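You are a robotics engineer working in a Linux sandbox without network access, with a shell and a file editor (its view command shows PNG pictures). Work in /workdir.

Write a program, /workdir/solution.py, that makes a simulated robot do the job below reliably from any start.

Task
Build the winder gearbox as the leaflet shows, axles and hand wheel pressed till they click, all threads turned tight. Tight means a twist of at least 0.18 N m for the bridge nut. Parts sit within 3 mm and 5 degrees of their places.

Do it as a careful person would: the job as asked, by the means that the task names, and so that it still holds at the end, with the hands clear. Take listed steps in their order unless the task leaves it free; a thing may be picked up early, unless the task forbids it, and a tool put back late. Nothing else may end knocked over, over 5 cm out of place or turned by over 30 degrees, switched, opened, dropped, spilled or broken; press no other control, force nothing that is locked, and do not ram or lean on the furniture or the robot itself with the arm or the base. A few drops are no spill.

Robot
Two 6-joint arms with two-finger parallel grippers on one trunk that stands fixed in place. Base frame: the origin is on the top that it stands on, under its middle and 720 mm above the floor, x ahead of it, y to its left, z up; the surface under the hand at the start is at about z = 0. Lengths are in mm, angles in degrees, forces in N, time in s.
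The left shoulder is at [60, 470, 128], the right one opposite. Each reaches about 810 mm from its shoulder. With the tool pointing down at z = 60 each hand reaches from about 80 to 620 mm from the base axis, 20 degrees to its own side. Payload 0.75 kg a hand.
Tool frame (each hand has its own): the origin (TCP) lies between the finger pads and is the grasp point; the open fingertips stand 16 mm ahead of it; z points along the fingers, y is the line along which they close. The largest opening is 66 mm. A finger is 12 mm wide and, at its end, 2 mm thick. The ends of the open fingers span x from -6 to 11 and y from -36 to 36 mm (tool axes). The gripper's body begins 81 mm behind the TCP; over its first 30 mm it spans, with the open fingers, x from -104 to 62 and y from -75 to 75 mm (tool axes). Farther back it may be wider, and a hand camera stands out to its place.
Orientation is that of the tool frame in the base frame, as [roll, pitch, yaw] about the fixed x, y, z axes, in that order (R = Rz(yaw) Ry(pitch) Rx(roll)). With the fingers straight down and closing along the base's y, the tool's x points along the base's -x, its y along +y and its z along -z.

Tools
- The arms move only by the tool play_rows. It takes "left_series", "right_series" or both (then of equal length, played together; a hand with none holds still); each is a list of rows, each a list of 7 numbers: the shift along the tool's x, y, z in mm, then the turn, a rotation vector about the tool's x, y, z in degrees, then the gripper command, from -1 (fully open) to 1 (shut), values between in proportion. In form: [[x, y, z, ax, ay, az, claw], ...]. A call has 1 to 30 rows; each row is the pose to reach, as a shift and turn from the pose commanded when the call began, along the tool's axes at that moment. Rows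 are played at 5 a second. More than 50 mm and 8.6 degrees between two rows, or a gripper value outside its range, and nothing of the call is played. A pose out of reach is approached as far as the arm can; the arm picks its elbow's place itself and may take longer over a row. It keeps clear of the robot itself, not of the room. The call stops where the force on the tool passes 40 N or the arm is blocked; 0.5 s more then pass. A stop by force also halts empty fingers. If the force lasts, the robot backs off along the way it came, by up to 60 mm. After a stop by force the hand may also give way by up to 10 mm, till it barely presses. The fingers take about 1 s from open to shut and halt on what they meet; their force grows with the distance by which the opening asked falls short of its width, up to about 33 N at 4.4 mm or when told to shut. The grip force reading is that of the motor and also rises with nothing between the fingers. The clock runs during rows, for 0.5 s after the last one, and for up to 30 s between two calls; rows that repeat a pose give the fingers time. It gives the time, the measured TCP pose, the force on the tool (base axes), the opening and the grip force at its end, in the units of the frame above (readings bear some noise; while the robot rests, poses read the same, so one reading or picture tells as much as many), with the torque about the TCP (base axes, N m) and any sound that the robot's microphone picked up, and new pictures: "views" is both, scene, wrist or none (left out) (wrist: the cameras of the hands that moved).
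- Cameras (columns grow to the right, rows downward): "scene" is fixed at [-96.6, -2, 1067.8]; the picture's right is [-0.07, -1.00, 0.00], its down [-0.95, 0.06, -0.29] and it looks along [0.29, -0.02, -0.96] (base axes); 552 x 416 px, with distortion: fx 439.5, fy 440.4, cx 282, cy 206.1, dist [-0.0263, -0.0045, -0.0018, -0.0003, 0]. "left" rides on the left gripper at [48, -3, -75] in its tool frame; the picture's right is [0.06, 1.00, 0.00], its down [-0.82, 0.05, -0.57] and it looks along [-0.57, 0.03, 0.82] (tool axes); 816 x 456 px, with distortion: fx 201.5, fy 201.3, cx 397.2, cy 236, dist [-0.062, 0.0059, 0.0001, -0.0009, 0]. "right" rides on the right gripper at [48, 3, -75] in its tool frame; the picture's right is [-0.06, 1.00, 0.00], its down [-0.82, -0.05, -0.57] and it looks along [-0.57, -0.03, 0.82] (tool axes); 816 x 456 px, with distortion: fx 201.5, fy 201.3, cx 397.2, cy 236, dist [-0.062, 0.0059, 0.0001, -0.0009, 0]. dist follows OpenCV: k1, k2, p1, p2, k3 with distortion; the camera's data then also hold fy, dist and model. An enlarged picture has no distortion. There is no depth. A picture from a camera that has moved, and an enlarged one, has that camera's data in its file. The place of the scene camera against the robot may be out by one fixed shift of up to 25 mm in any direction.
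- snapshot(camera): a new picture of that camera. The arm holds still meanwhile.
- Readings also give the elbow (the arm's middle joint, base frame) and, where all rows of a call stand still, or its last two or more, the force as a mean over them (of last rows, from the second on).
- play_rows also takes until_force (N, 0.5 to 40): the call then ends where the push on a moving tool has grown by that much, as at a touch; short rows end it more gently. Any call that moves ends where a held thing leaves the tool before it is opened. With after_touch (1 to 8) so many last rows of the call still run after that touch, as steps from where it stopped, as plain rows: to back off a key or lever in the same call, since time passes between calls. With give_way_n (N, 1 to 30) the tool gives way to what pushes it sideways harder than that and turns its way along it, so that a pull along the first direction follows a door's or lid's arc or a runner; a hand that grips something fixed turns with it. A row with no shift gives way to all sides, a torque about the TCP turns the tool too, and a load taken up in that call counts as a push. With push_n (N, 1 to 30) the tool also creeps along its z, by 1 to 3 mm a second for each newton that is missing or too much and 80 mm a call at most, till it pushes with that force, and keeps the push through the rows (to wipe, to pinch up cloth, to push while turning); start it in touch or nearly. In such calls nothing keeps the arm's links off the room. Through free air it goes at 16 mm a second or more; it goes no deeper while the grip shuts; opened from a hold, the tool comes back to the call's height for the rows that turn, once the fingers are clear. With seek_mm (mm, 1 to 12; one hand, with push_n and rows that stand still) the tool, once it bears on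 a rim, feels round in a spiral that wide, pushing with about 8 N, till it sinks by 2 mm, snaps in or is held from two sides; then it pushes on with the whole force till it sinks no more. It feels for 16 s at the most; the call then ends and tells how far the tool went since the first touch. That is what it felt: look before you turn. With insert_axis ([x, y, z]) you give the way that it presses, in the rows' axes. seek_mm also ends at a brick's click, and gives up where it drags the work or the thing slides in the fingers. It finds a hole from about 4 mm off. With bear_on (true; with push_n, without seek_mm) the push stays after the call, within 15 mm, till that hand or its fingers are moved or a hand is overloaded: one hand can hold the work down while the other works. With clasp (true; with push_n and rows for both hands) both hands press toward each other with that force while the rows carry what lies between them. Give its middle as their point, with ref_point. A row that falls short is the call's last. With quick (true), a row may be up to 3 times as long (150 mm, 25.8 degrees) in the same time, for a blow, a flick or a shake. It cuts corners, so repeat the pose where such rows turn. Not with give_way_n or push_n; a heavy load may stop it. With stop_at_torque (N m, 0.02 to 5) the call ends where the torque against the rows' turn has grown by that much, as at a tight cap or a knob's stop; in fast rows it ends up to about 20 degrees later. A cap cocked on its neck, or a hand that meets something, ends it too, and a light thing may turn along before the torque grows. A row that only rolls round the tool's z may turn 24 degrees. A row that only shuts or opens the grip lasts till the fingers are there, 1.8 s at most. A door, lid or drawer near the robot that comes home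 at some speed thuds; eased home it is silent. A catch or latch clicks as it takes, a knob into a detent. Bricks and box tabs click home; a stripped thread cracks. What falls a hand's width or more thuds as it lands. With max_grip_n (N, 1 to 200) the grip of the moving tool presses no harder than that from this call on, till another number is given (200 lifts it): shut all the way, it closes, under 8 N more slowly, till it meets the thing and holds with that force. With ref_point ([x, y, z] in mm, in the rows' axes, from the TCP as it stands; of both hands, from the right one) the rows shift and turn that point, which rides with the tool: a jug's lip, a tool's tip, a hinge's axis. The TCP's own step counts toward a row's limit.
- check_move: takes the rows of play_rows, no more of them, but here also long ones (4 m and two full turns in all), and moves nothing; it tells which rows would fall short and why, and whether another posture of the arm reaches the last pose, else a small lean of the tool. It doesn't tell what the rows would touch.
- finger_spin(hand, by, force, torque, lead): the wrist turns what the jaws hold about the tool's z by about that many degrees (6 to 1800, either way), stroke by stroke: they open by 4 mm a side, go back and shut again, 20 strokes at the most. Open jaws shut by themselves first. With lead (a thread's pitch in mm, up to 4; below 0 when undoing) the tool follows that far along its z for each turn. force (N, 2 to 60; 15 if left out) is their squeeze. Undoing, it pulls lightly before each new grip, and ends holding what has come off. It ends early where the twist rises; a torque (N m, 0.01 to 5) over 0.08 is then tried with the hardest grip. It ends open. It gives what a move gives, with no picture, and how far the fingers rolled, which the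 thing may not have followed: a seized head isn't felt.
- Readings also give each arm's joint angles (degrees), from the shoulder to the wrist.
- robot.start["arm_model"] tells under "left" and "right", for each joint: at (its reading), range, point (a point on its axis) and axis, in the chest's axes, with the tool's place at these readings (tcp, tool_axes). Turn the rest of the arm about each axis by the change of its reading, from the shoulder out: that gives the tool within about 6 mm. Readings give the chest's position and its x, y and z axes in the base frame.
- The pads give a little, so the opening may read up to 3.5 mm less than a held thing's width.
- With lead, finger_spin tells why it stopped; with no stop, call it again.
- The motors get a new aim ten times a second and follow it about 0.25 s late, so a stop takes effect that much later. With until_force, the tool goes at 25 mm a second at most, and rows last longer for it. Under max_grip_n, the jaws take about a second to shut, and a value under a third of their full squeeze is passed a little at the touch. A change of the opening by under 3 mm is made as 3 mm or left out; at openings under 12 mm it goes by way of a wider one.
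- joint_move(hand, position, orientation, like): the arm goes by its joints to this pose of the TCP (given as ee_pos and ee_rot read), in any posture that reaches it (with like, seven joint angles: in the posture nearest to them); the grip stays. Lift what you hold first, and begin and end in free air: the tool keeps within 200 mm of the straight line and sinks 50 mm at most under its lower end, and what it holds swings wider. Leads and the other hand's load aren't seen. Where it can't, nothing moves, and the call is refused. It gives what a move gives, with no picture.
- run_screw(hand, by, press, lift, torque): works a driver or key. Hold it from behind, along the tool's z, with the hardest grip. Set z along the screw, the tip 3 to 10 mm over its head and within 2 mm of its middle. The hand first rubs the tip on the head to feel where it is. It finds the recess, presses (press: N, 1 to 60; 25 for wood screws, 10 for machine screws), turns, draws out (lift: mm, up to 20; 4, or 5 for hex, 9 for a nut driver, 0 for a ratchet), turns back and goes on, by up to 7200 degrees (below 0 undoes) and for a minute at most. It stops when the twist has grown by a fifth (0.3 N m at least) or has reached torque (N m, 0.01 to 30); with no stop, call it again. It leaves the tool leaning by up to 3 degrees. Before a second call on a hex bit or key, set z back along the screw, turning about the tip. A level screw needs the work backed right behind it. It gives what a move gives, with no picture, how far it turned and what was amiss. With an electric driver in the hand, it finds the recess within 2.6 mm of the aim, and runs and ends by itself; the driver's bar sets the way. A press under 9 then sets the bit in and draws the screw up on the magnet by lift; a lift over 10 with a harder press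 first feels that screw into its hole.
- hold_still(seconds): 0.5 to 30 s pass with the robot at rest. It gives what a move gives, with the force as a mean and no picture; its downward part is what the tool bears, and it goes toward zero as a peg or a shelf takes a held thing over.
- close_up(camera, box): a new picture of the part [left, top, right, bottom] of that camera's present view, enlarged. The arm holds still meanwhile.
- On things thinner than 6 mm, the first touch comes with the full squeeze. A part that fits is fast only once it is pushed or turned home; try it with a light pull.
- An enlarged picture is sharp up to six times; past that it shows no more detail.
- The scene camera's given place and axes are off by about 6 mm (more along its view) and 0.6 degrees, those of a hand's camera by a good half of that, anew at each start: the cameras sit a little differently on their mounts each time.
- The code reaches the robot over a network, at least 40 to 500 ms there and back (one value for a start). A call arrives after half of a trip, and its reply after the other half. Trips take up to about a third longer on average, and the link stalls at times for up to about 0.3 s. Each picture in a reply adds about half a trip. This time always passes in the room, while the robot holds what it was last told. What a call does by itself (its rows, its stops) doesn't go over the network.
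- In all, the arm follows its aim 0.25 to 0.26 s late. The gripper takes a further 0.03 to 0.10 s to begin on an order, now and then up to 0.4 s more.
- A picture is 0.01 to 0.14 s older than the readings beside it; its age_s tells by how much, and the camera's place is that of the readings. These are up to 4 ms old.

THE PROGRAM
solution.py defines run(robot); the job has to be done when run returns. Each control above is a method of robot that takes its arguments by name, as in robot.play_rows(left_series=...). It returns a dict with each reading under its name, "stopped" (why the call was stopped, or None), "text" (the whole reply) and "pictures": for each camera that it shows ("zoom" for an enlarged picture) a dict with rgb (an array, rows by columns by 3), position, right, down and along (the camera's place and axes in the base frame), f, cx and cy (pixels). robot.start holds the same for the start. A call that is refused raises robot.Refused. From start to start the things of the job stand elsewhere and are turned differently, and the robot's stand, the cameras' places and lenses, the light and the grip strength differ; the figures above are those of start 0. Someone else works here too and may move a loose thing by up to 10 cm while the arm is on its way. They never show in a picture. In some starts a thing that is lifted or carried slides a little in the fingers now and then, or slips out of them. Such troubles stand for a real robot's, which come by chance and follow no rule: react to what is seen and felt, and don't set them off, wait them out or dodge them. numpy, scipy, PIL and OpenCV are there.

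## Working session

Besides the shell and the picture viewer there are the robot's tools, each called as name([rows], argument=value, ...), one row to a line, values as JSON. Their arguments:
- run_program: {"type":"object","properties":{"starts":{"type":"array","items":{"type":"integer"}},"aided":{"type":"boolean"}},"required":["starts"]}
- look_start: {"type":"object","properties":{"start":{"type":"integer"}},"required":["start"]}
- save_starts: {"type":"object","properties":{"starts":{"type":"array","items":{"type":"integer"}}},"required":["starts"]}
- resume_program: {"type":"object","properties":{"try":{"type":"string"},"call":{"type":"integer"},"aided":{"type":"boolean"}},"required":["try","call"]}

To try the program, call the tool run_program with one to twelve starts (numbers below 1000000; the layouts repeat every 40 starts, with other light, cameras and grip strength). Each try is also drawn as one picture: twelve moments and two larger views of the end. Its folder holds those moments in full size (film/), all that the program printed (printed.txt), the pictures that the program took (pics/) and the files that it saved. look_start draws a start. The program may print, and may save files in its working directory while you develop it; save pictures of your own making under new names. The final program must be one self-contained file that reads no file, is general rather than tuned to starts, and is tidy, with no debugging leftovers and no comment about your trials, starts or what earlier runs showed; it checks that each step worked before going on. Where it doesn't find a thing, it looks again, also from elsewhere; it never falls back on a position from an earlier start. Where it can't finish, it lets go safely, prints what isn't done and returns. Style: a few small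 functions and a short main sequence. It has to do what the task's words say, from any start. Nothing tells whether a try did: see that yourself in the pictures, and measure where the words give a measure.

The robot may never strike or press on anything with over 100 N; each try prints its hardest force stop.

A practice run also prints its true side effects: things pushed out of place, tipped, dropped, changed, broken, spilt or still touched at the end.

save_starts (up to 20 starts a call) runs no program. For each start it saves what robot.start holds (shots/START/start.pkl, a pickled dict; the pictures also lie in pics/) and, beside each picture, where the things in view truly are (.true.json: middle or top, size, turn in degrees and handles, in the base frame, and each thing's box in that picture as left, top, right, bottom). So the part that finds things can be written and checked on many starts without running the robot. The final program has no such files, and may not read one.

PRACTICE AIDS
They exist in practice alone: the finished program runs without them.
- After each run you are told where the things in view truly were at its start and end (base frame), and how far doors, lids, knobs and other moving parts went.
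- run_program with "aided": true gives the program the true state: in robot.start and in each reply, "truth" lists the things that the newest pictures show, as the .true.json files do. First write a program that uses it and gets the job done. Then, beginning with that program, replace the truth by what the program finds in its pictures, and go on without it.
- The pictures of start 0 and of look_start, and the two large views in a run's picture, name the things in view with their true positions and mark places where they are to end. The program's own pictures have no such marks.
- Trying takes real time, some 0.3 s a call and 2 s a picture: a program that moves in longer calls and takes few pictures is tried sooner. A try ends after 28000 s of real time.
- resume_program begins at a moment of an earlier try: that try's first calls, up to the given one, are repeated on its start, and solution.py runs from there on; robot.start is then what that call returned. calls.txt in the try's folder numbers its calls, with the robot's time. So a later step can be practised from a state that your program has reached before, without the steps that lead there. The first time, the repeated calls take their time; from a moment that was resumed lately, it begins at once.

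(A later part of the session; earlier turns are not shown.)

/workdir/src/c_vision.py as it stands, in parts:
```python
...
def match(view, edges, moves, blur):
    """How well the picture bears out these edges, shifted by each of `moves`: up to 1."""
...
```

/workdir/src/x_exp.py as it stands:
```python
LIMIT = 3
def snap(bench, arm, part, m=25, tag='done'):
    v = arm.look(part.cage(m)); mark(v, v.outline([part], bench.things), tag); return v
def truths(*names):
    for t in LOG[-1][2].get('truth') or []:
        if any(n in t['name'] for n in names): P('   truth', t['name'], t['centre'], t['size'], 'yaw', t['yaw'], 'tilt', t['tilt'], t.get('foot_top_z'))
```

run_program(starts=[1,8,12,30], aided=true)

```text
start 1: the program ran to its end; ended at 859 s after 373 calls; force stops 0; side effects: none; picture: runs/036_start1/film.png
truly, at the start (base frame, mm): gearbox bed middle [309.0, -28.0, 39.0], turned -91.0 degrees; short spacer middle [239.0, 295.0, 4.0], turned 74.0 degrees; medium spacer middle [159.0, 180.0, 9.0], turned -149.0 degrees; long spacer middle [214.0, 97.0, 13.0], turned 132.0 degrees; input gear middle [205.0, -313.0, 34.0], turned 73.0 degrees; double gear middle [277.0, -288.0, 9.0], turned -77.0 degrees; double gear middle [282.0, -402.0, 9.0], turned 165.0 degrees; double gear middle [137.0, -142.0, 9.0], turned -129.0 degrees; output gear middle [377.0, -245.0, 10.0], turned -63.0 degrees; pillar middle [230.0, -23.0, 24.0], turned -66.0 degrees; pillar middle [400.0, 410.0, 24.0], turned -168.0 degrees; gearbox bridge middle [400.0, -10.0, 15.0], turned -90.0 degrees; gear axle middle [350.0, 314.0, 38.0], turned -72.0 degrees; gear axle middle [362.0, 278.0, 38.0], turned -72.0 degrees; gear axle middle [373.0, 242.0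, 38.0], turned -72.0 degrees; gear axle middle [385.0, 206.0, 38.0], turned -72.0 degrees
truly, at the end (base frame, mm): gearbox bed middle [308.0, -25.0, 39.0], turned -91.0 degrees; short spacer middle [239.0, 295.0, 4.0], turned 74.0 degrees; medium spacer middle [159.0, 180.0, 9.0], turned -149.0 degrees; long spacer middle [214.0, 97.0, 13.0], turned 132.0 degrees; input gear middle [205.0, -313.0, 34.0], turned 73.0 degrees; double gear middle [277.0, -288.0, 9.0], turned -77.0 degrees; double gear middle [282.0, -402.0, 9.0], turned 165.0 degrees; double gear middle [137.0, -142.0, 9.0], turned -129.0 degrees; output gear middle [377.0, -245.0, 10.0], turned -63.0 degrees; pillar middle [230.0, -23.0, 24.0], turned -66.0 degrees; pillar middle [400.0, 410.0, 24.0], turned -168.0 degrees; gearbox bridge middle [400.0, -10.0, 15.0], turned -90.0 degrees; gear axle middle [294.0, 475.0, 3.0], turned -94.0 degrees; gear axle middle [306.0, -97.0, 38.0], turned -72.0 degrees; gear axle middle [307.0, -61.0, 38.0], turned -103.0 degrees; gear axle middle [308.0, -25.0, 38.0], turned -87.0 degrees

start 8: the program ran to its end; ended at 749 s after 332 calls; force stops 0; side effects: gb axle4 is still touched; picture: runs/036_start8/film.png
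truly, at the start (base frame, mm): gearbox bed middle [287.0, -13.0, 39.0], turned -91.0 degrees; short spacer middle [296.0, 424.0, 4.0], turned -78.0 degrees; medium spacer middle [287.0, 227.0, 9.0], turned -65.0 degrees; long spacer middle [324.0, 286.0, 13.0], turned -64.0 degrees; input gear middle [318.0, -413.0, 34.0], turned -102.0 degrees; double gear middle [193.0, -479.0, 9.0], turned -145.0 degrees; double gear middle [356.0, -315.0, 9.0], turned -136.0 degrees; double gear middle [222.0, -195.0, 9.0], turned 143.0 degrees; output gear middle [119.0, -266.0, 10.0], turned -4.0 degrees; pillar middle [94.0, 177.0, 24.0], turned 152.0 degrees; pillar middle [365.0, 101.0, 24.0], turned -11.0 degrees; gearbox bridge middle [386.0, -109.0, 15.0], turned -87.0 degrees; gear axle middle [400.0, 314.0, 38.0], turned -88.0 degrees; gear axle middle [401.0, 276.0, 38.0], turned -88.0 degrees; gear axle middle [402.0, 238.0, 38.0], turned -88.0 degrees; gear axle middle [403.0, 200.0, 38.0], turned -88.0 degrees
truly, at the end (base frame, mm): gearbox bed middle [287.0, -13.0, 39.0], turned -91.0 degrees; short spacer middle [296.0, 424.0, 4.0], turned -78.0 degrees; medium spacer middle [287.0, 227.0, 9.0], turned -65.0 degrees; long spacer middle [288.0, -2.0, 29.0], turned -133.0 degrees; input gear middle [318.0, -413.0, 34.0], turned -102.0 degrees; double gear middle [356.0, -315.0, 9.0], turned -136.0 degrees; double gear middle [222.0, -195.0, 9.0], turned 143.0 degrees; output gear middle [119.0, -266.0, 10.0], turned -4.0 degrees; pillar middle [94.0, 177.0, 24.0], turned 152.0 degrees; pillar middle [365.0, 101.0, 24.0], turned -11.0 degrees; gearbox bridge middle [386.0, -109.0, 15.0], turned -87.0 degrees; gear axle middle [285.0, -85.0, 38.0], turned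 -119.0 degrees; gear axle middle [286.0, -49.0, 38.0], turned -87.0 degrees; gear axle middle [288.0, 60.0, 38.0], turned -132.0 degrees; gear axle middle [288.0, 24.0, 38.0], turned -103.0 degrees; gear axle middle [287.0, -13.0, 38.0], turned -120.0 degrees

start 12: the program ran to its end; ended at 716 s after 371 calls; force stops 0; side effects: none; picture: runs/036_start12/film.png
truly, at the start (base frame, mm): gearbox bed middle [203.0, 41.0, 39.0], turned -93.0 degrees; short spacer middle [227.0, 352.0, 4.0], turned -31.0 degrees; medium spacer middle [185.0, 319.0, 9.0], turned -103.0 degrees; long spacer middle [279.0, 286.0, 13.0], turned -163.0 degrees; input gear middle [115.0, -162.0, 34.0], turned 7.0 degrees; double gear middle [256.0, -194.0, 9.0], turned -90.0 degrees; double gear middle [341.0, -147.0, 9.0], turned 163.0 degrees; double gear middle [92.0, -233.0, 9.0], turned 129.0 degrees; output gear middle [296.0, -334.0, 10.0], turned 96.0 degrees; pillar middle [255.0, 319.0, 24.0], turned 118.0 degrees; pillar middle [125.0, 371.0, 24.0], turned 141.0 degrees; gearbox bridge middle [319.0, 32.0, 15.0], turned -74.0 degrees; gear axle middle [336.0, 380.0, 38.0], turned -90.0 degrees; gear axle middle [336.0, 342.0, 38.0], turned -90.0 degrees; gear axle middle [336.0, 304.0, 38.0], turned -90.0 degrees; gear axle middle [335.0, 266.0, 38.0], turned -90.0 degrees
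truly, at the end (base frame, mm): gearbox bed middle [200.0, 45.0, 39.0], turned -93.0 degrees; short spacer middle [227.0, 352.0, 4.0], turned -31.0 degrees; medium spacer middle [185.0, 319.0, 9.0], turned -103.0 degrees; long spacer middle [279.0, 286.0, 13.0], turned -163.0 degrees; input gear middle [115.0, -162.0, 34.0], turned 7.0 degrees; double gear middle [256.0, -194.0, 9.0], turned -90.0 degrees; double gear middle [341.0, -147.0, 9.0], turned 163.0 degrees; double gear middle [92.0, -233.0, 9.0], turned 129.0 degrees; output gear middle [296.0, -334.0, 10.0], turned 96.0 degrees; pillar middle [255.0, 319.0, 24.0], turned 118.0 degrees; pillar middle [125.0, 371.0, 24.0], turned 141.0 degrees; gearbox bridge middle [319.0, 32.0, 15.0], turned -74.0 degrees; gear axle middle [202.0, 82.0, 38.0], turned -152.0 degrees; gear axle middle [200.0, 45.0, 38.0], turned -120.0 degrees; gear axle middle [388.0, 484.0, 5.0], turned -88.0 degrees; gear axle middle [199.0, 9.0, 38.0], turned -120.0 degrees

start 30: the program ran to its end; ended at 691 s after 363 calls; force stops 0; side effects: none; picture: runs/036_start30/film.png
truly, at the start (base frame, mm): gearbox bed middle [297.0, -2.0, 39.0], turned -93.0 degrees; short spacer middle [227.0, 122.0, 4.0], turned 7.0 degrees; medium spacer middle [319.0, 167.0, 9.0], turned -24.0 degrees; long spacer middle [263.0, 184.0, 13.0], turned -42.0 degrees; input gear middle [257.0, -310.0, 34.0], turned 66.0 degrees; double gear middle [303.0, -200.0, 9.0], turned -63.0 degrees; double gear middle [187.0, -358.0, 9.0], turned -168.0 degrees; double gear middle [313.0, -517.0, 9.0], turned -126.0 degrees; output gear middle [402.0, -305.0, 10.0], turned -70.0 degrees; pillar middle [302.0, 260.0, 24.0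], turned 53.0 degrees; pillar middle [220.0, 172.0, 24.0], turned -165.0 degrees; gearbox bridge middle [394.0, -8.0, 15.0], turned -85.0 degrees; gear axle middle [403.0, 393.0, 38.0], turned -93.0 degrees; gear axle middle [401.0, 355.0, 38.0], turned -93.0 degrees; gear axle middle [398.0, 317.0, 38.0], turned -93.0 degrees; gear axle middle [396.0, 279.0, 38.0], turned -93.0 degrees
truly, at the end (base frame, mm): gearbox bed middle [296.0, 0.0, 39.0], turned -93.0 degrees; short spacer middle [227.0, 122.0, 4.0], turned 7.0 degrees; medium spacer middle [319.0, 167.0, 9.0], turned -24.0 degrees; long spacer middle [254.0, 188.0, 13.0], turned -49.0 degrees; input gear middle [257.0, -310.0, 34.0], turned 66.0 degrees; double gear middle [303.0, -200.0, 9.0], turned -63.0 degrees; double gear middle [187.0, -358.0, 9.0], turned -168.0 degrees; double gear middle [313.0, -517.0, 9.0], turned -126.0 degrees; output gear middle [402.0, -305.0, 10.0], turned -70.0 degrees; pillar middle [302.0, 260.0, 24.0], turned 53.0 degrees; pillar middle [220.0, 172.0, 24.0], turned -165.0 degrees; gearbox bridge middle [394.0, -8.0, 15.0], turned -85.0 degrees; gear axle middle [293.0, -73.0, 38.0], turned -107.0 degrees; gear axle middle [300.0, 72.0, 38.0], turned -155.0 degrees; gear axle middle [298.0, 36.0, 38.0], turned -124.0 degrees; gear axle middle [296.0, 0.0, 38.0], turned -131.0 degrees
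```

```bash
cd /workdir; cat > tmp/brief.py <<'EOF'
import sys,glob,re
for d in sorted(glob.glob(f'/workdir/runs/{sys.argv[1]}*')):
    try: L=open(d+'/out.txt').read().split('\n')
    except: print(d,'no out'); continue
    o=[]
    for l in L:
        m=re.match(r'\[(\d+)\] (.*)',l)
        if not m: 
            if l.strip(): o.append('\n      '+l.strip()[:150])
            continue
        n,t=m.groups()
        if t.startswith('====='):
            k=re.match(r"===== Step\(name='(.*?)', x=(?:np.float64\()?(-?\d+)",t)
            if k: o.append(' | %s:%s%s'%(n,''.join(w[0] for w in k.group(1).split()).upper(),k.group(2)))
            elif 'click' in t: o.append(' | %s:click'%n)
            elif 'end' in t: o.append(' END@%s %s'%(n,t.split()[-1]))
        elif t.startswith('enter'): o.append('.')
        elif t.startswith('heard'): o.append(' '+t[7:])
        elif t.startswith('press'): o.append(' P%d'%float(re.search(r'-?[\d.]+',t).group()))
        elif t.startswith('move') and t.endswith('False'): o.append(' relay')
        elif re.match(r'-?\d+ \[',t): o.append('~')
        elif t.startswith(('TROUBLE','STOP','REFUSED','DONE','Traceback')) and 'torque' not in t: o.append('\n   <%s %s>'%(n,t[:100]))
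    print(d[14:],''.join(o))
EOF
python3 tmp/brief.py 036
```

```text
036_start1  | 81:A72 relay.......
   <133 TROUBLE the axle does not go on> thud | 179:A72
   <181 TROUBLE the axle has slipped> | 222:A72 relay.. snap | 265:A36. snap | 292:A0. snap | 315:A-36. snap | 336:A-72
   <336 TROUBLE the axle is not to be seen> | 373:A-72
   <373 TROUBLE the axle is not to be seen>
   <373 Traceback (most recent call last):>
      File "solution.py", line 1315, in run
      try: f(robot)
      ~^^^^^^^
      File "solution.py", line 1330, in run
      calibrate(bench); checkpoint(bench, 'calibrated'); survey(bench); build(bench); P('DONE')
      ~~~~~^^^^^^^
      File "solution.py", line 1243, in build
      install(bench, bench.open_steps()[0])
      ~~~~~~~^^^^^^^^^^^^^^^^^^^^^^^^^^^^^^
      File "solution.py", line 1188, in install
      part = next(filter(None, map(bench.held, bench.arms)), None) or fetch(bench, step)
      ~~~~~^^^^^^^^^^^^^
      File "solution.py", line 1170, in fetch
      raise Trouble(f"the {step.name} is not to be seen")
      <run_path>.Trouble: the axle is not to be seen END@373 857.90
036_start12  | 81:A72. snap | 106:A36. snap | 127:A0.......
   <177 TROUBLE the axle does not go on> thud, thud | 227:A0
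   <229 TROUBLE the axle has slipped> | 270:A0. snap | 295:A-36. snap | 330:A-72
   <330 TROUBLE the axle is not to be seen> | 371:A-72
   <371 TROUBLE the axle is not to be seen>
   <371 Traceback (most recent call last):>
      File "solution.py", line 1315, in run
      try: f(robot)
      ~^^^^^^^
      File "solution.py", line 1330, in run
      calibrate(bench); checkpoint(bench, 'calibrated'); survey(bench); build(bench); P('DONE')
      ~~~~~^^^^^^^
      File "solution.py", line 1243, in build
      install(bench, bench.open_steps()[0])
      ~~~~~~~^^^^^^^^^^^^^^^^^^^^^^^^^^^^^^
      File "solution.py", line 1188, in install
      part = next(filter(None, map(bench.held, bench.arms)), None) or fetch(bench, step)
      ~~~~~^^^^^^^^^^^^^
      File "solution.py", line 1170, in fetch
      raise Trouble(f"the {step.name} is not to be seen")
      <run_path>.Trouble: the axle is not to be seen END@371 716.10
036_start30  | 79:A72. snap | 101:A36. snap | 121:A0. snap | 151:A-36. snap | 175:A-72. snap | 200:SS0
   <206 TROUBLE the fingers missed the short spacer> | 249:SS0
   <255 TROUBLE the fingers missed the short spacer> | 310:SS0
   <316 TROUBLE the fingers missed the short spacer> | 357:SS0
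   <363 TROUBLE the fingers missed the short spacer>
      File "solution.py", line 1315, in run
      try: f(robot)
      ~^^^^^^^
      File "solution.py", line 1330, in run
      calibrate(bench); checkpoint(bench, 'calibrated'); survey(bench); build(bench); P('DONE')
      ~~~~~^^^^^^^
      File "solution.py", line 1243, in build
      install(bench, bench.open_steps()[0])
      ~~~~~~~^^^^^^^^^^^^^^^^^^^^^^^^^^^^^^
      File "solution.py", line 1188, in install
      part = next(filter(None, map(bench.held, bench.arms)), None) or fetch(bench, step)
      ~~~~~^^^^^^^^^^^^^
      File "solution.py", line 1174, in fetch
      pick(bench, move, part)
      ~~~~^^^^^^^^^^^^^^^^^^^
      File "solution.py", line 1022, in pick
      raise Trouble(f"the fingers missed the {part.name}")
      <run_path>.Trouble: the fingers missed the short spacer END@363 691.20
036_start8  | 77:A72. snap | 99:A36. snap | 121:A0. snap | 141:A-36. snap | 161:A-72. snap | 183:SS0
   <187 TROUBLE the short spacer is not where it was> | 235:SS0.
   <255 TROUBLE the short spacer is stuck above its seat> | 286:SS0
   <293 TROUBLE the fingers missed the short spacer> | 325:SS0 pop
   <332 TROUBLE the fingers missed the short spacer>
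      File "solution.py", line 1315, in run
      try: f(robot)
      ~^^^^^^^
      File "solution.py", line 1330, in run
      calibrate(bench); checkpoint(bench, 'calibrated'); survey(bench); build(bench); P('DONE')
      ~~~~~^^^^^^^
      File "solution.py", line 1243, in build
      install(bench, bench.open_steps()[0])
      ~~~~~~~^^^^^^^^^^^^^^^^^^^^^^^^^^^^^^
      File "solution.py", line 1188, in install
      part = next(filter(None, map(bench.held, bench.arms)), None) or fetch(bench, step)
      ~~~~~^^^^^^^^^^^^^
      File "solution.py", line 1174, in fetch
      pick(bench, move, part)
      ~~~~^^^^^^^^^^^^^^^^^^^
      File "solution.py", line 1022, in pick
      raise Trouble(f"the fingers missed the {part.name}")
      <run_path>.Trouble: the fingers missed the short spacer END@332 749.00
```

```bash
cd /workdir; ls; wc -l src/*.py; cat tmp/full.sh; cat tmp/mk.sh; cat tmp/brief.py
```

```text
old
pics
runs
shots
solution.py
src
start0
tmp
  117 src/a_math.py
  160 src/b_shapes.py
  153 src/c_vision.py
  166 src/d_arm.py
   70 src/dev.py
   71 src/e_cal.py
  106 src/f_plan.py
  149 src/g_find.py
  328 src/h_job.py
    6 src/x_exp.py
 1326 total
cd /workdir; sh tmp/mk.sh <<'EOF'
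@guarded
def run(robot):
    rb, arms, bench = begin(robot)
    calibrate(bench); checkpoint(bench, 'calibrated'); survey(bench); build(bench); P('DONE')
EOF
cd /workdir; cat src/[a-w]_*.py src/dev.py src/x_exp.py - > solution.py
import sys,glob,re
for d in sorted(glob.glob(f'/workdir/runs/{sys.argv[1]}*')):
    try: L=open(d+'/out.txt').read().split('\n')
    except: print(d,'no out'); continue
    o=[]
    for l in L:
        m=re.match(r'\[(\d+)\] (.*)',l)
        if not m: 
            if l.strip(): o.append('\n      '+l.strip()[:150])
            continue
        n,t=m.groups()
        if t.startswith('====='):
            k=re.match(r"===== Step\(name='(.*?)', x=(?:np.float64\()?(-?\d+)",t)
            if k: o.append(' | %s:%s%s'%(n,''.join(w[0] for w in k.group(1).split()).upper(),k.group(2)))
            elif 'click' in t: o.append(' | %s:click'%n)
            elif 'end' in t: o.append(' END@%s %s'%(n,t.split()[-1]))
        elif t.startswith('enter'): o.append('.')
        elif t.startswith('heard'): o.append(' '+t[7:])
        elif t.startswith('press'): o.append(' P%d'%float(re.search(r'-?[\d.]+',t).group()))
        elif t.startswith('move') and t.endswith('False'): o.append(' relay')
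        elif re.match(r'-?\d+ \[',t): o.append('~')
        elif t.startswith(('TROUBLE','STOP','REFUSED','DONE','Traceback')) and 'torque' not in t: o.append('\n   <%s %s>'%(n,t[:100]))
    print(d[14:],''.join(o))
```

```bash
cd /workdir; cat src/a_math.py src/b_shapes.py src/c_vision.py
```

```text
from collections import namedtuple
from itertools import combinations, product

import cv2
import numpy as np
from numpy.linalg import inv, norm
from scipy.ndimage import gaussian_filter1d
from scipy.optimize import least_squares
from scipy.spatial.transform import Rotation

UP = np.array([0.0, 0.0, 1.0])

# ---------------------------------------------------------------- poses (mm, degrees)


def pose(place=(0, 0, 0), turn=(0, 0, 0)):
    """A 4 x 4 pose from a place and a rotation vector."""
    T = np.eye(4)
    T[:3, :3] = cv2.Rodrigues(np.radians(np.array(turn, float)))[0]
    T[:3, 3] = place
    return T


def shift(x, y, z):
    return pose((x, y, z))


def spin(axis, angle):
    return pose(turn=np.eye(3)[axis] * angle)


def twist(x):
    return pose(x[:3], x[3:6])


def untwist(T):
    return np.r_[T[:3, 3], Rotation.from_matrix(T[:3, :3]).as_rotvec(degrees=True)]


def carry(T, points):
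    return np.asarray(points, float) @ T[:3, :3].T + T[:3, 3]


def unit(v):
    return v / (norm(v, axis=-1, keepdims=True) + 1e-12)


def heading(v):
    return np.degrees(np.arctan2(v[1], v[0]))


def wrap(angle):
    return (angle + 180) % 360 - 180


def downward(place, yaw, lean=0):
    """Fingers down, the camera on the side `yaw`; `lean` tips the fingers away from it."""
    return pose(place, (0, 0, yaw)) @ spin(0, 180) @ spin(1, -lean)


# ---------------------------------------------------------------- arm geometry

SHOULDER = np.array([60.0, 470.0, 128.0])
UPPER_ARM, FOREARM, HAND = np.hypot(300, 60), 300.0, 199.7
CRANK = np.degrees(np.arctan2(60, 300))
STIFFNESS = np.array([0.75, 4.4, 4.0, 0.18, 0.65, 0.18])  # N m per degree
FRICTION = np.array([0.35, 0.65, 0.6, 0.2, 0.2, 0.35])  # degrees that a joint trails its aim
MOUNT = {1: twist([47.6, -2.9, -74.1, -28.07, -26.45, 83.63]),
         -1: twist([48.0, 3.05, -74.7, -26.86, -28.53, 90.21])}


def links(q, side):
    """The frames after each joint: waist, shoulder, elbow, forearm roll, wrist pitch, tool roll."""
    frames = [pose(SHOULDER * [1, side, 1], (0, 0, q[0]))]
    for step in (spin(1, q[1]), pose((60, 0, 300), (0, q[2] - 90, 0)),
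                 pose((FOREARM, 0, 0), (q[3], 0, 0)), spin(1, q[4]),
                 spin(1, 90) @ pose((0, 0, HAND), (0, 0, q[5]))):
        frames.append(frames[-1] @ step)
    return frames


def tool_at(q, side):
    return links(q, side)[-1]


def wrist_of(T, side):
    return T[:3, 3] - HAND * T[:3, 2] - SHOULDER * [1, side, 1]


def joints_for(T, side):
    wrist = wrist_of(T, side)
    span = norm(wrist)

    def corner(a, b, c):
        return np.degrees(np.arccos(np.clip((a * a + b * b - c * c) / (2 * a * b), -1, 1)))

    waist = heading(wrist)
    shoulder = heading((wrist[2], norm(wrist[:2]))) - corner(UPPER_ARM, span, FOREARM) - CRANK
    elbow = 180 - corner(UPPER_ARM, FOREARM, span) + CRANK
    rest = inv(spin(2, waist) @ spin(1, shoulder + elbow - 90)) @ T @ spin(1, -90)
    return np.r_[waist, shoulder, elbow, Rotation.from_matrix(rest[:3, :3]).as_euler("XYX", degrees=True)]


def sag(q):
    """How far each motor's aim must lead its joint to bear the arm's weight."""
    waist, *_, tool = links(q, 1)
    out, across = tool[:3, 2] @ waist[:3, :2]
    upper, fore = np.sin(np.radians(q[1] + CRANK)), np.sin(np.radians(q[1] + q[2]))
    return np.array([0, -0.45 * upper - 0.9 * fore - 0.3 * out, -0.63 * fore - 0.2 * out,
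                     0.6 * across, -0.25 * out, 0])


def yielding(q, side, force, point):
    """How far the aims must lead the joints to push with this force at this point."""
    torques = [np.cross(point - frame[:3, 3], force) @ frame[:3, axis] / 1000
               for frame, axis in zip(links(q, side), (2, 1, 1, 0, 1, 2))]
    return np.array(torques) / STIFFNESS


# ---------------------------------------------------------------- shapes

Tier = namedtuple("Tier", "foot top radius bevel teeth", defaults=(0, None))


def strokes(corners, spacing=1.0):
    """Points along a chain of corners, each with its direction, as rows of six."""
    corners = np.asarray(corners, float)
    rows = []
    for a, b in zip(corners, corners[1:]):
        count = max(1, round(norm(b - a) / spacing))
        rows += [np.r_[a + (b - a) * (i + 0.5) / count, unit(b - a)] for i in range(count)]
    return np.array(rows)


def circle(radius, z, x=0.0):
    a = np.linspace(0, 2 * np.pi, int(20 + 3 * radius), endpoint=False)
    return np.c_[x + radius * np.cos(a), radius * np.sin(a), z + 0 * a, -np.sin(a), np.cos(a), 0 * a]


def toothed(count, flank, z):
    """The rim of a toothed face; `flank` runs from a tooth's middle to the gap, as (pitches, radius)."""
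    tooth = [(-s, r) for s, r in flank[:0:-1]] + list(flank)
    rims = [[(r * np.cos(2 * np.pi * (i + s) / count), r * np.sin(2 * np.pi * (i + s) / count), z)
             for s, r in tooth] for i in range(count)]
    return np.vstack([strokes(rim, 2) for rim in rims])


class Turned:
    """A round part standing on its foot: tiers about a bore with a bevelled mouth."""

    def __init__(self, *tiers, bore=0.0, mouth=0.0):
        self.tiers, self.bore = tiers, bore + mouth
        self.height, self.radius = tiers[-1].top, max(tier.radius for tier in tiers)
        self.half = np.array([self.radius, self.radius, self.height / 2])
        self.face = max(tiers, key=lambda tier: tier.radius).top
        self.patch = circle((bore + tiers[-1].radius) / 2, self.height)[:, :3]
        teeth = [tier.teeth[0] for tier in tiers if tier.teeth]
        self.turns = np.arange(0, 360 / min(teeth), 90 / max(teeth)) if teeth else [0]
        rims = [circle(self.bore, self.height)] if bore else []
        rims += [circle(bore, self.height - mouth)] if mouth else []
        for foot, top, radius, bevel, teeth in tiers:
            if teeth:
                rims.append(toothed(*teeth, top))
            else:
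                rims += [circle(radius, foot), circle(radius - bevel, top)]
                rims += [circle(radius, top - bevel)] if bevel else []
        self.rims = np.vstack(rims)

    def edges(self, eye):
        found = [self.rims]
        for tier in self.tiers:
            for side in (1, -1) if not tier.teeth else ():
                a = np.arctan2(eye[1], eye[0]) + side * np.arccos(min(1, tier.radius / norm(eye[:2])))
                x, y = tier.radius * np.cos(a), tier.radius * np.sin(a)
                found.append(strokes([(x, y, tier.foot), (x, y, tier.top - tier.bevel)], 1.5))
        return np.vstack(found)

    def gap(self, p):
        r, z = np.hypot(p[..., 0], p[..., 1]), p[..., 2]
        outside = [np.maximum(r - tier.radius, np.maximum(tier.foot - z, z - tier.top)) for tier in self.tiers]
        return np.maximum(np.min(outside, axis=0), self.bore - r if self.bore else -r - 9)


class Plate:
    """A slab with rounded corners and circles, as (x, radius), on its top."""

    def __init__(self, length, width, foot, height, corner, circles=()):
        self.half = np.array([length, width, height]) / 2
        self.height = self.face = height
        self.patch, self.turns = circle(10, height)[:, :3], np.arange(-2.1, 2.2, 0.7)
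        x, y = self.half[:2]
        sides = [strokes(ends, 3) for z in (foot, height) for s in (1, -1)
                 for ends in ([(corner - x, s * y, z), (x - corner, s * y, z)],
                              [(s * x, corner - y, z), (s * x, y - corner, z)])]
        self.rims = np.vstack(sides + [circle(radius, height, at) for at, radius in circles])

    def edges(self, eye):
        return self.rims

    def gap(self, p):
        return (abs(p - UP * self.half) - self.half).max(-1)


class Fingers:
    """Both fingers in the tool frame, at some opening."""

    def __init__(self, width):
        self.width = width

    def edges(self, eye):
        return np.vstack([strokes((chain + [0, self.width / 2, 0]) * [1, s, 1])
                          for s in (1, -1) for chain in FINGER_EDGES])

    def gap(self, p):
        x, y, back = p[..., 0], abs(p[..., 1]) - self.width / 2, TIP[2] - p[..., 2]
        return np.max([-back, back - 100, 0.105 * back - y, y - np.interp(back, (0, 56, 96), (2, 26, 30)),
                       np.interp(back, (0, 70), (TIP[0] - 5, -29)) - x,
                       x - np.interp(back, (0, 54, 70), (TIP[0] + 5, 20, 30))], axis=0)


TIP = np.array([3.1, 0.0, 16.7])
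FINGER_EDGES = TIP + [[(5, 2, 0), (10.5, 14.3, -28)], [(5, 0, 0), (-5, 0, 0)], [(-5, 0, 0), (-11.7, 1.85, -20)]]

PITCH, STUD_X, BED_TOP, AXLE_FOOT, REST_TOP = 36.35, 115.0, 16.0, 6.0, 12.0
WHEEL_TEETH = 24, [(0, 25.7), (0.075, 25.7), (0.225, 24), (0.3, 21.5), (0.5, 21.5)]
PINION_TEETH = 12, [(0, 13.7), (0.06, 13.7), (0.225, 12), (0.26, 9.5), (0.5, 9.5)]
LOBES = 12, [(0, 13), (0.3, 11.9), (0.5, 11.7)]


def tube(height):
    return Turned(Tier(0, height, 6.5, 0.4), bore=3.15, mouth=0.6)


SHAPES = {
    "bed": Plate(260, 76.1, 2.6, BED_TOP, 8, [(i * PITCH, 3) for i in range(-2, 3)]
                 + [(i * PITCH, radius) for i in (-2, 2) for radius in (14.15, 16.95)]),
    "bridge": Plate(256, 30, 0, 6, 10, [(x, 3.45) for x in (-STUD_X, -PITCH, 0, PITCH, 2 * PITCH, STUD_X)] + [(-2 * PITCH, 7.45)]),
    "rack": Plate(190, 40, 0, 24, 4), "rest": Plate(170, 46, 0, 12, 2),
    "stud": Turned(Tier(0, 62, 3, 1.2)),
    "axle": Turned(Tier(0, 64, 3, 1.2)),
    "short spacer": tube(9), "medium spacer": tube(18), "long spacer": tube(27), "pillar": tube(48),
    "input gear": Turned(Tier(0, 8, 13.7, 0, PINION_TEETH), Tier(8, 59, 7, 0.4), Tier(59, 67, 5, 0.4),
                         bore=3.15, mouth=0.5),
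    "double gear": Turned(Tier(0, 8, 25.7, 0, WHEEL_TEETH), Tier(8, 17, 13.7, 0, PINION_TEETH), bore=3.15),
    "output gear": Turned(Tier(0, 8, 25.7, 0, WHEEL_TEETH), Tier(8, 20, 15.3), bore=3.15),
    "nut": Turned(Tier(0, 4, 6.5), Tier(4, 15, 13, 0, LOBES), bore=3.15),
    "hand wheel": Turned(Tier(0, 15, 21, 2)),
}


class Thing:
    """A shape at a pose; with a `base`, the pose is reckoned from that thing and rides with it."""

    def __init__(self, name, at, base=None, shape=None):
        self.name, self.at, self.base, self.shape = name, at, base, shape or SHAPES[name]
        self.step = None

    @property
    def T(self):
        return self.at if self.base is None else self.base.T @ self.at

    @T.setter
    def T(self, T):
        self.at = T if self.base is None else inv(self.base.T) @ T

    def gap(self, points):
        """Roughly how far these points lie outside of it."""
        return self.shape.gap(carry(inv(self.T), points))

    @property
    def place(self):
        return self.T[:3, 3]

    def cage(self, margin):
        """The corners of a box round it."""
        x, y = self.shape.half[:2] + margin
        return carry(self.T, [(i * x, j * y, z) for i in (1, -1) for j in (1, -1) for z in (0, self.shape.height)])


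# ---------------------------------------------------------------- pictures


class View:
    """A picture taken from the pose T, with the fingers that stand in it."""

    def __init__(self, picture, T, fingers):
        self.rgb = picture["rgb"].astype(np.float32) + 8
        self.f = np.array([picture["f"], picture.get("fy", picture["f"])])
        self.centre = np.array([picture["cx"], picture["cy"]])
        self.T, self.fingers, self.slopes = T, fingers, {}
        self.size, self.white = np.array(self.rgb.shape[1::-1]), np.percentile(self.rgb[::4, ::4], 90, axis=(0, 1))

    def pixels(self, points, camera=None):
        p = carry(inv(self.T if camera is None else camera), points)
        return np.clip(p[..., :2] / np.maximum(p[..., 2:], 1e-3), -9, 9) * self.f + self.centre

    def sample(self, uv, image=None):
        """Colours at an array of pixels, NaN outside the picture."""
        uv = uv.astype(np.float32)
        return cv2.remap(self.rgb if image is None else image, uv[..., 0], uv[..., 1], cv2.INTER_LINEAR,
                         borderMode=cv2.BORDER_CONSTANT, borderValue=(np.nan,) * 4)

    def plan(self, z):
        """A map of what lies at the height z round the picture's middle: its cells and their log colours."""
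        ray = self.T[:3, :3] @ np.r_[(self.size / 2 - self.centre) / self.f, 1]
        cells = self.T[:3, 3] + ray * (z - self.T[2, 3]) / ray[2] + square(270)
        return cells, np.log(self.sample(self.pixels(cells)))

    def hides(self, points, screens):
        """Which points lie outside the picture, or behind the fingers or one of `screens`."""
        rays = points[:, None] + unit(self.T[:3, 3] - points)[:, None] * SIGHT_STEPS[:, None]
        hidden = (abs(self.pixels(points) / self.size - 0.5) > 0.495).any(1)
        for thing in screens:
            hidden |= (thing.gap(rays) < -0.05).any(1)
        return hidden | (self.fingers.gap(rays) < 0.3).any(1)

    def outline(self, things, screens=()):
        """The edges of these things that should show."""
        found = [moved(thing.T, thing.shape.edges(carry(inv(thing.T), self.T[:3, 3]))) for thing in things]
        edges = np.vstack(found)
        return edges[~self.hides(edges[:, :3], {*things, *screens})]

    def across(self, edges):
        """Each edge point's pixel, the way across the edge there, and the pixels per mm."""
        uv = self.pixels(edges[:, :3])
        along = self.pixels(edges[:, :3] + 0.1 * edges[:, 3:]) - uv
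        depth = carry(inv(self.T), edges[:, :3])[:, 2:]
        return uv, unit(along[:, ::-1] * [1, -1]), self.f[0] / np.maximum(depth, 10)


SIGHT_STEPS = np.r_[0.5, 1, 2, 3, np.arange(4, 60, 2), np.arange(60, 260, 5)]


def moved(T, edges):
    return np.c_[carry(T, edges[:, :3]), edges[:, 3:] @ T[:3, :3].T]


def trace(view, edges, reach):
    """Finds each edge within `reach` mm: its pixel, and the way across it, scaled to mm and by trust."""
    uv, normal, scale = view.across(edges)
    offsets = np.arange(-reach - 1, reach + 1, 0.1)
    line = uv[:, None] + (normal * scale)[:, None] * offsets[:, None]
    aside = (normal[:, ::-1] * [1, -1] * scale)[:, None]
    colours = np.mean([view.sample(line + aside * s) for s in (-0.25, 0, 0.25)], axis=0)
    sigma = max(1.2, 10 / np.median(scale))
    slope = np.nan_to_num(norm(gaussian_filter1d(colours, sigma, axis=1, order=1), axis=2))
    contrast = np.nan_to_num(2.5 * sigma * slope / gaussian_filter1d(colours.mean(2), sigma, axis=1))
    peak = (slope >= np.roll(slope, 1, 1)) & (slope > np.roll(slope, -1, 1)) & (abs(offsets) < reach)
    merit = peak * np.minimum(contrast, 0.3) * np.exp(-(offsets / reach) ** 2)
    rows, best = np.arange(len(uv)), np.clip(merit.argmax(1), 1, len(offsets) - 2)
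    a, b, c = (slope[rows, best + i] for i in (-1, 0, 1))
    offset = offsets[best] + 0.1 * np.clip((a - c) / (2 * (a - 2 * b + c) - 1e-9), -1, 1)
    trust = (merit[rows, best] > 0) * np.clip(contrast[rows, best] / 0.15 - 0.3, 0, 1)
    return uv + normal * scale * offset[:, None], normal / scale * trust[:, None]


def fit(view, T, edges, doubt, reaches=(1.5, 1.0, 0.6, 0.4)):
    """Refines the pose T of what has these edges; `doubt` is how far each freedom may be off.

    Returns the pose and the share of the edges that were met."""
    if len(edges) < 12:
        return T, 0.0
    edges, x = moved(inv(T), edges), np.zeros(6)
    for reach in reaches:
        uv, normal = trace(view, moved(T @ twist(x), edges), reach)

        def misfit(x):
            off = view.pixels(carry(T @ twist(x), edges[:, :3])) - uv
            return np.r_[(off * normal).sum(1), 0.05 * len(edges) ** 0.5 * x / doubt]

        x = least_squares(misfit, x, loss=lambda z: lenient(z, len(edges)), f_scale=reach / 3, max_nfev=20).x
    trust = norm(normal * view.across(moved(T @ twist(x), edges))[2], axis=1)
    return T @ twist(x), np.mean(trust * (abs(misfit(x)[:-6]) < 0.25 * trust))


def lenient(z, count):
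    """A loss that forgives outliers among the first `count` residuals only."""
    loss = np.array([z, np.ones_like(z), np.zeros_like(z)])
    t = 1 + z[:count]
    loss[:, :count] = np.log(t), 1 / t, -1 / t ** 2
    return loss


def match(view, edges, moves, blur):
    """How well the picture bears out these edges, shifted by each of `moves`: up to 1."""
    if len(edges) < 12:
        return np.zeros(len(moves))
    _, normal, scale = view.across(edges)
    sigma = max(0.8, round(blur * np.median(scale), 1))
    if sigma not in view.slopes:
        smooth = cv2.GaussianBlur(np.log(view.rgb), (0, 0), sigma)
        view.slopes[sigma] = [cv2.Sobel(smooth, -1, i, 1 - i) * sigma * 0.3 for i in (1, 0)]
    uv = view.pixels(edges[:, :3] + moves[:, None])
    gx, gy = (np.nan_to_num(view.sample(uv, slope)) for slope in view.slopes[sigma])
    across, whole = ((gx * normal[:, :1] + gy * normal[:, 1:]) ** 2).sum(2), (gx ** 2 + gy ** 2).sum(2)
    return ((2 * across - whole) / (whole + 0.08 ** 2)).mean(1)


def grid(reach, step):
    x, y = np.meshgrid(*[np.arange(-reach, reach + step / 2, step)] * 2)
    return np.c_[x.ravel(), y.ravel(), 0 * x.ravel()]


def square(reach):
    """The cells of a map."""
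    count = int(reach / 1.5)
    return grid(count * 1.5, 1.5).reshape(2 * count + 1, -1, 3)


def resemblance(field, pattern):
    """How like the pattern a map is round each cell, up to 1."""
    def mean(image, kernel):
        return cv2.filter2D(image.astype(np.float32), -1, kernel / kernel.sum())

    known, filled = ~np.isnan(field), np.nan_to_num(field)
    shares, means, squares = ([mean(image, np.maximum(sign * pattern, 0)) for sign in (1, -1)]
                              for image in (known, filled, filled ** 2))
    seen = np.minimum(*shares) > 0.8
    means, squares = (np.array(sums) / np.maximum(shares, 0.5) for sums in (means, squares))
    return seen * (means[0] - means[1]) / 2 / np.sqrt(abs(squares.mean(0) - means.mean(0) ** 2) + 0.05 ** 2)


def peaks(cells, scores, count):
    """The highest summits of a map, as (score, place)."""
    summits = np.where(scores >= cv2.dilate(scores, np.ones((11, 11))), scores, -1).ravel()
    return [(summits[i], cells.reshape(-1, 3)[i]) for i in np.argsort(-summits)[:count]]


def first(pair):
    return pair[0]
```

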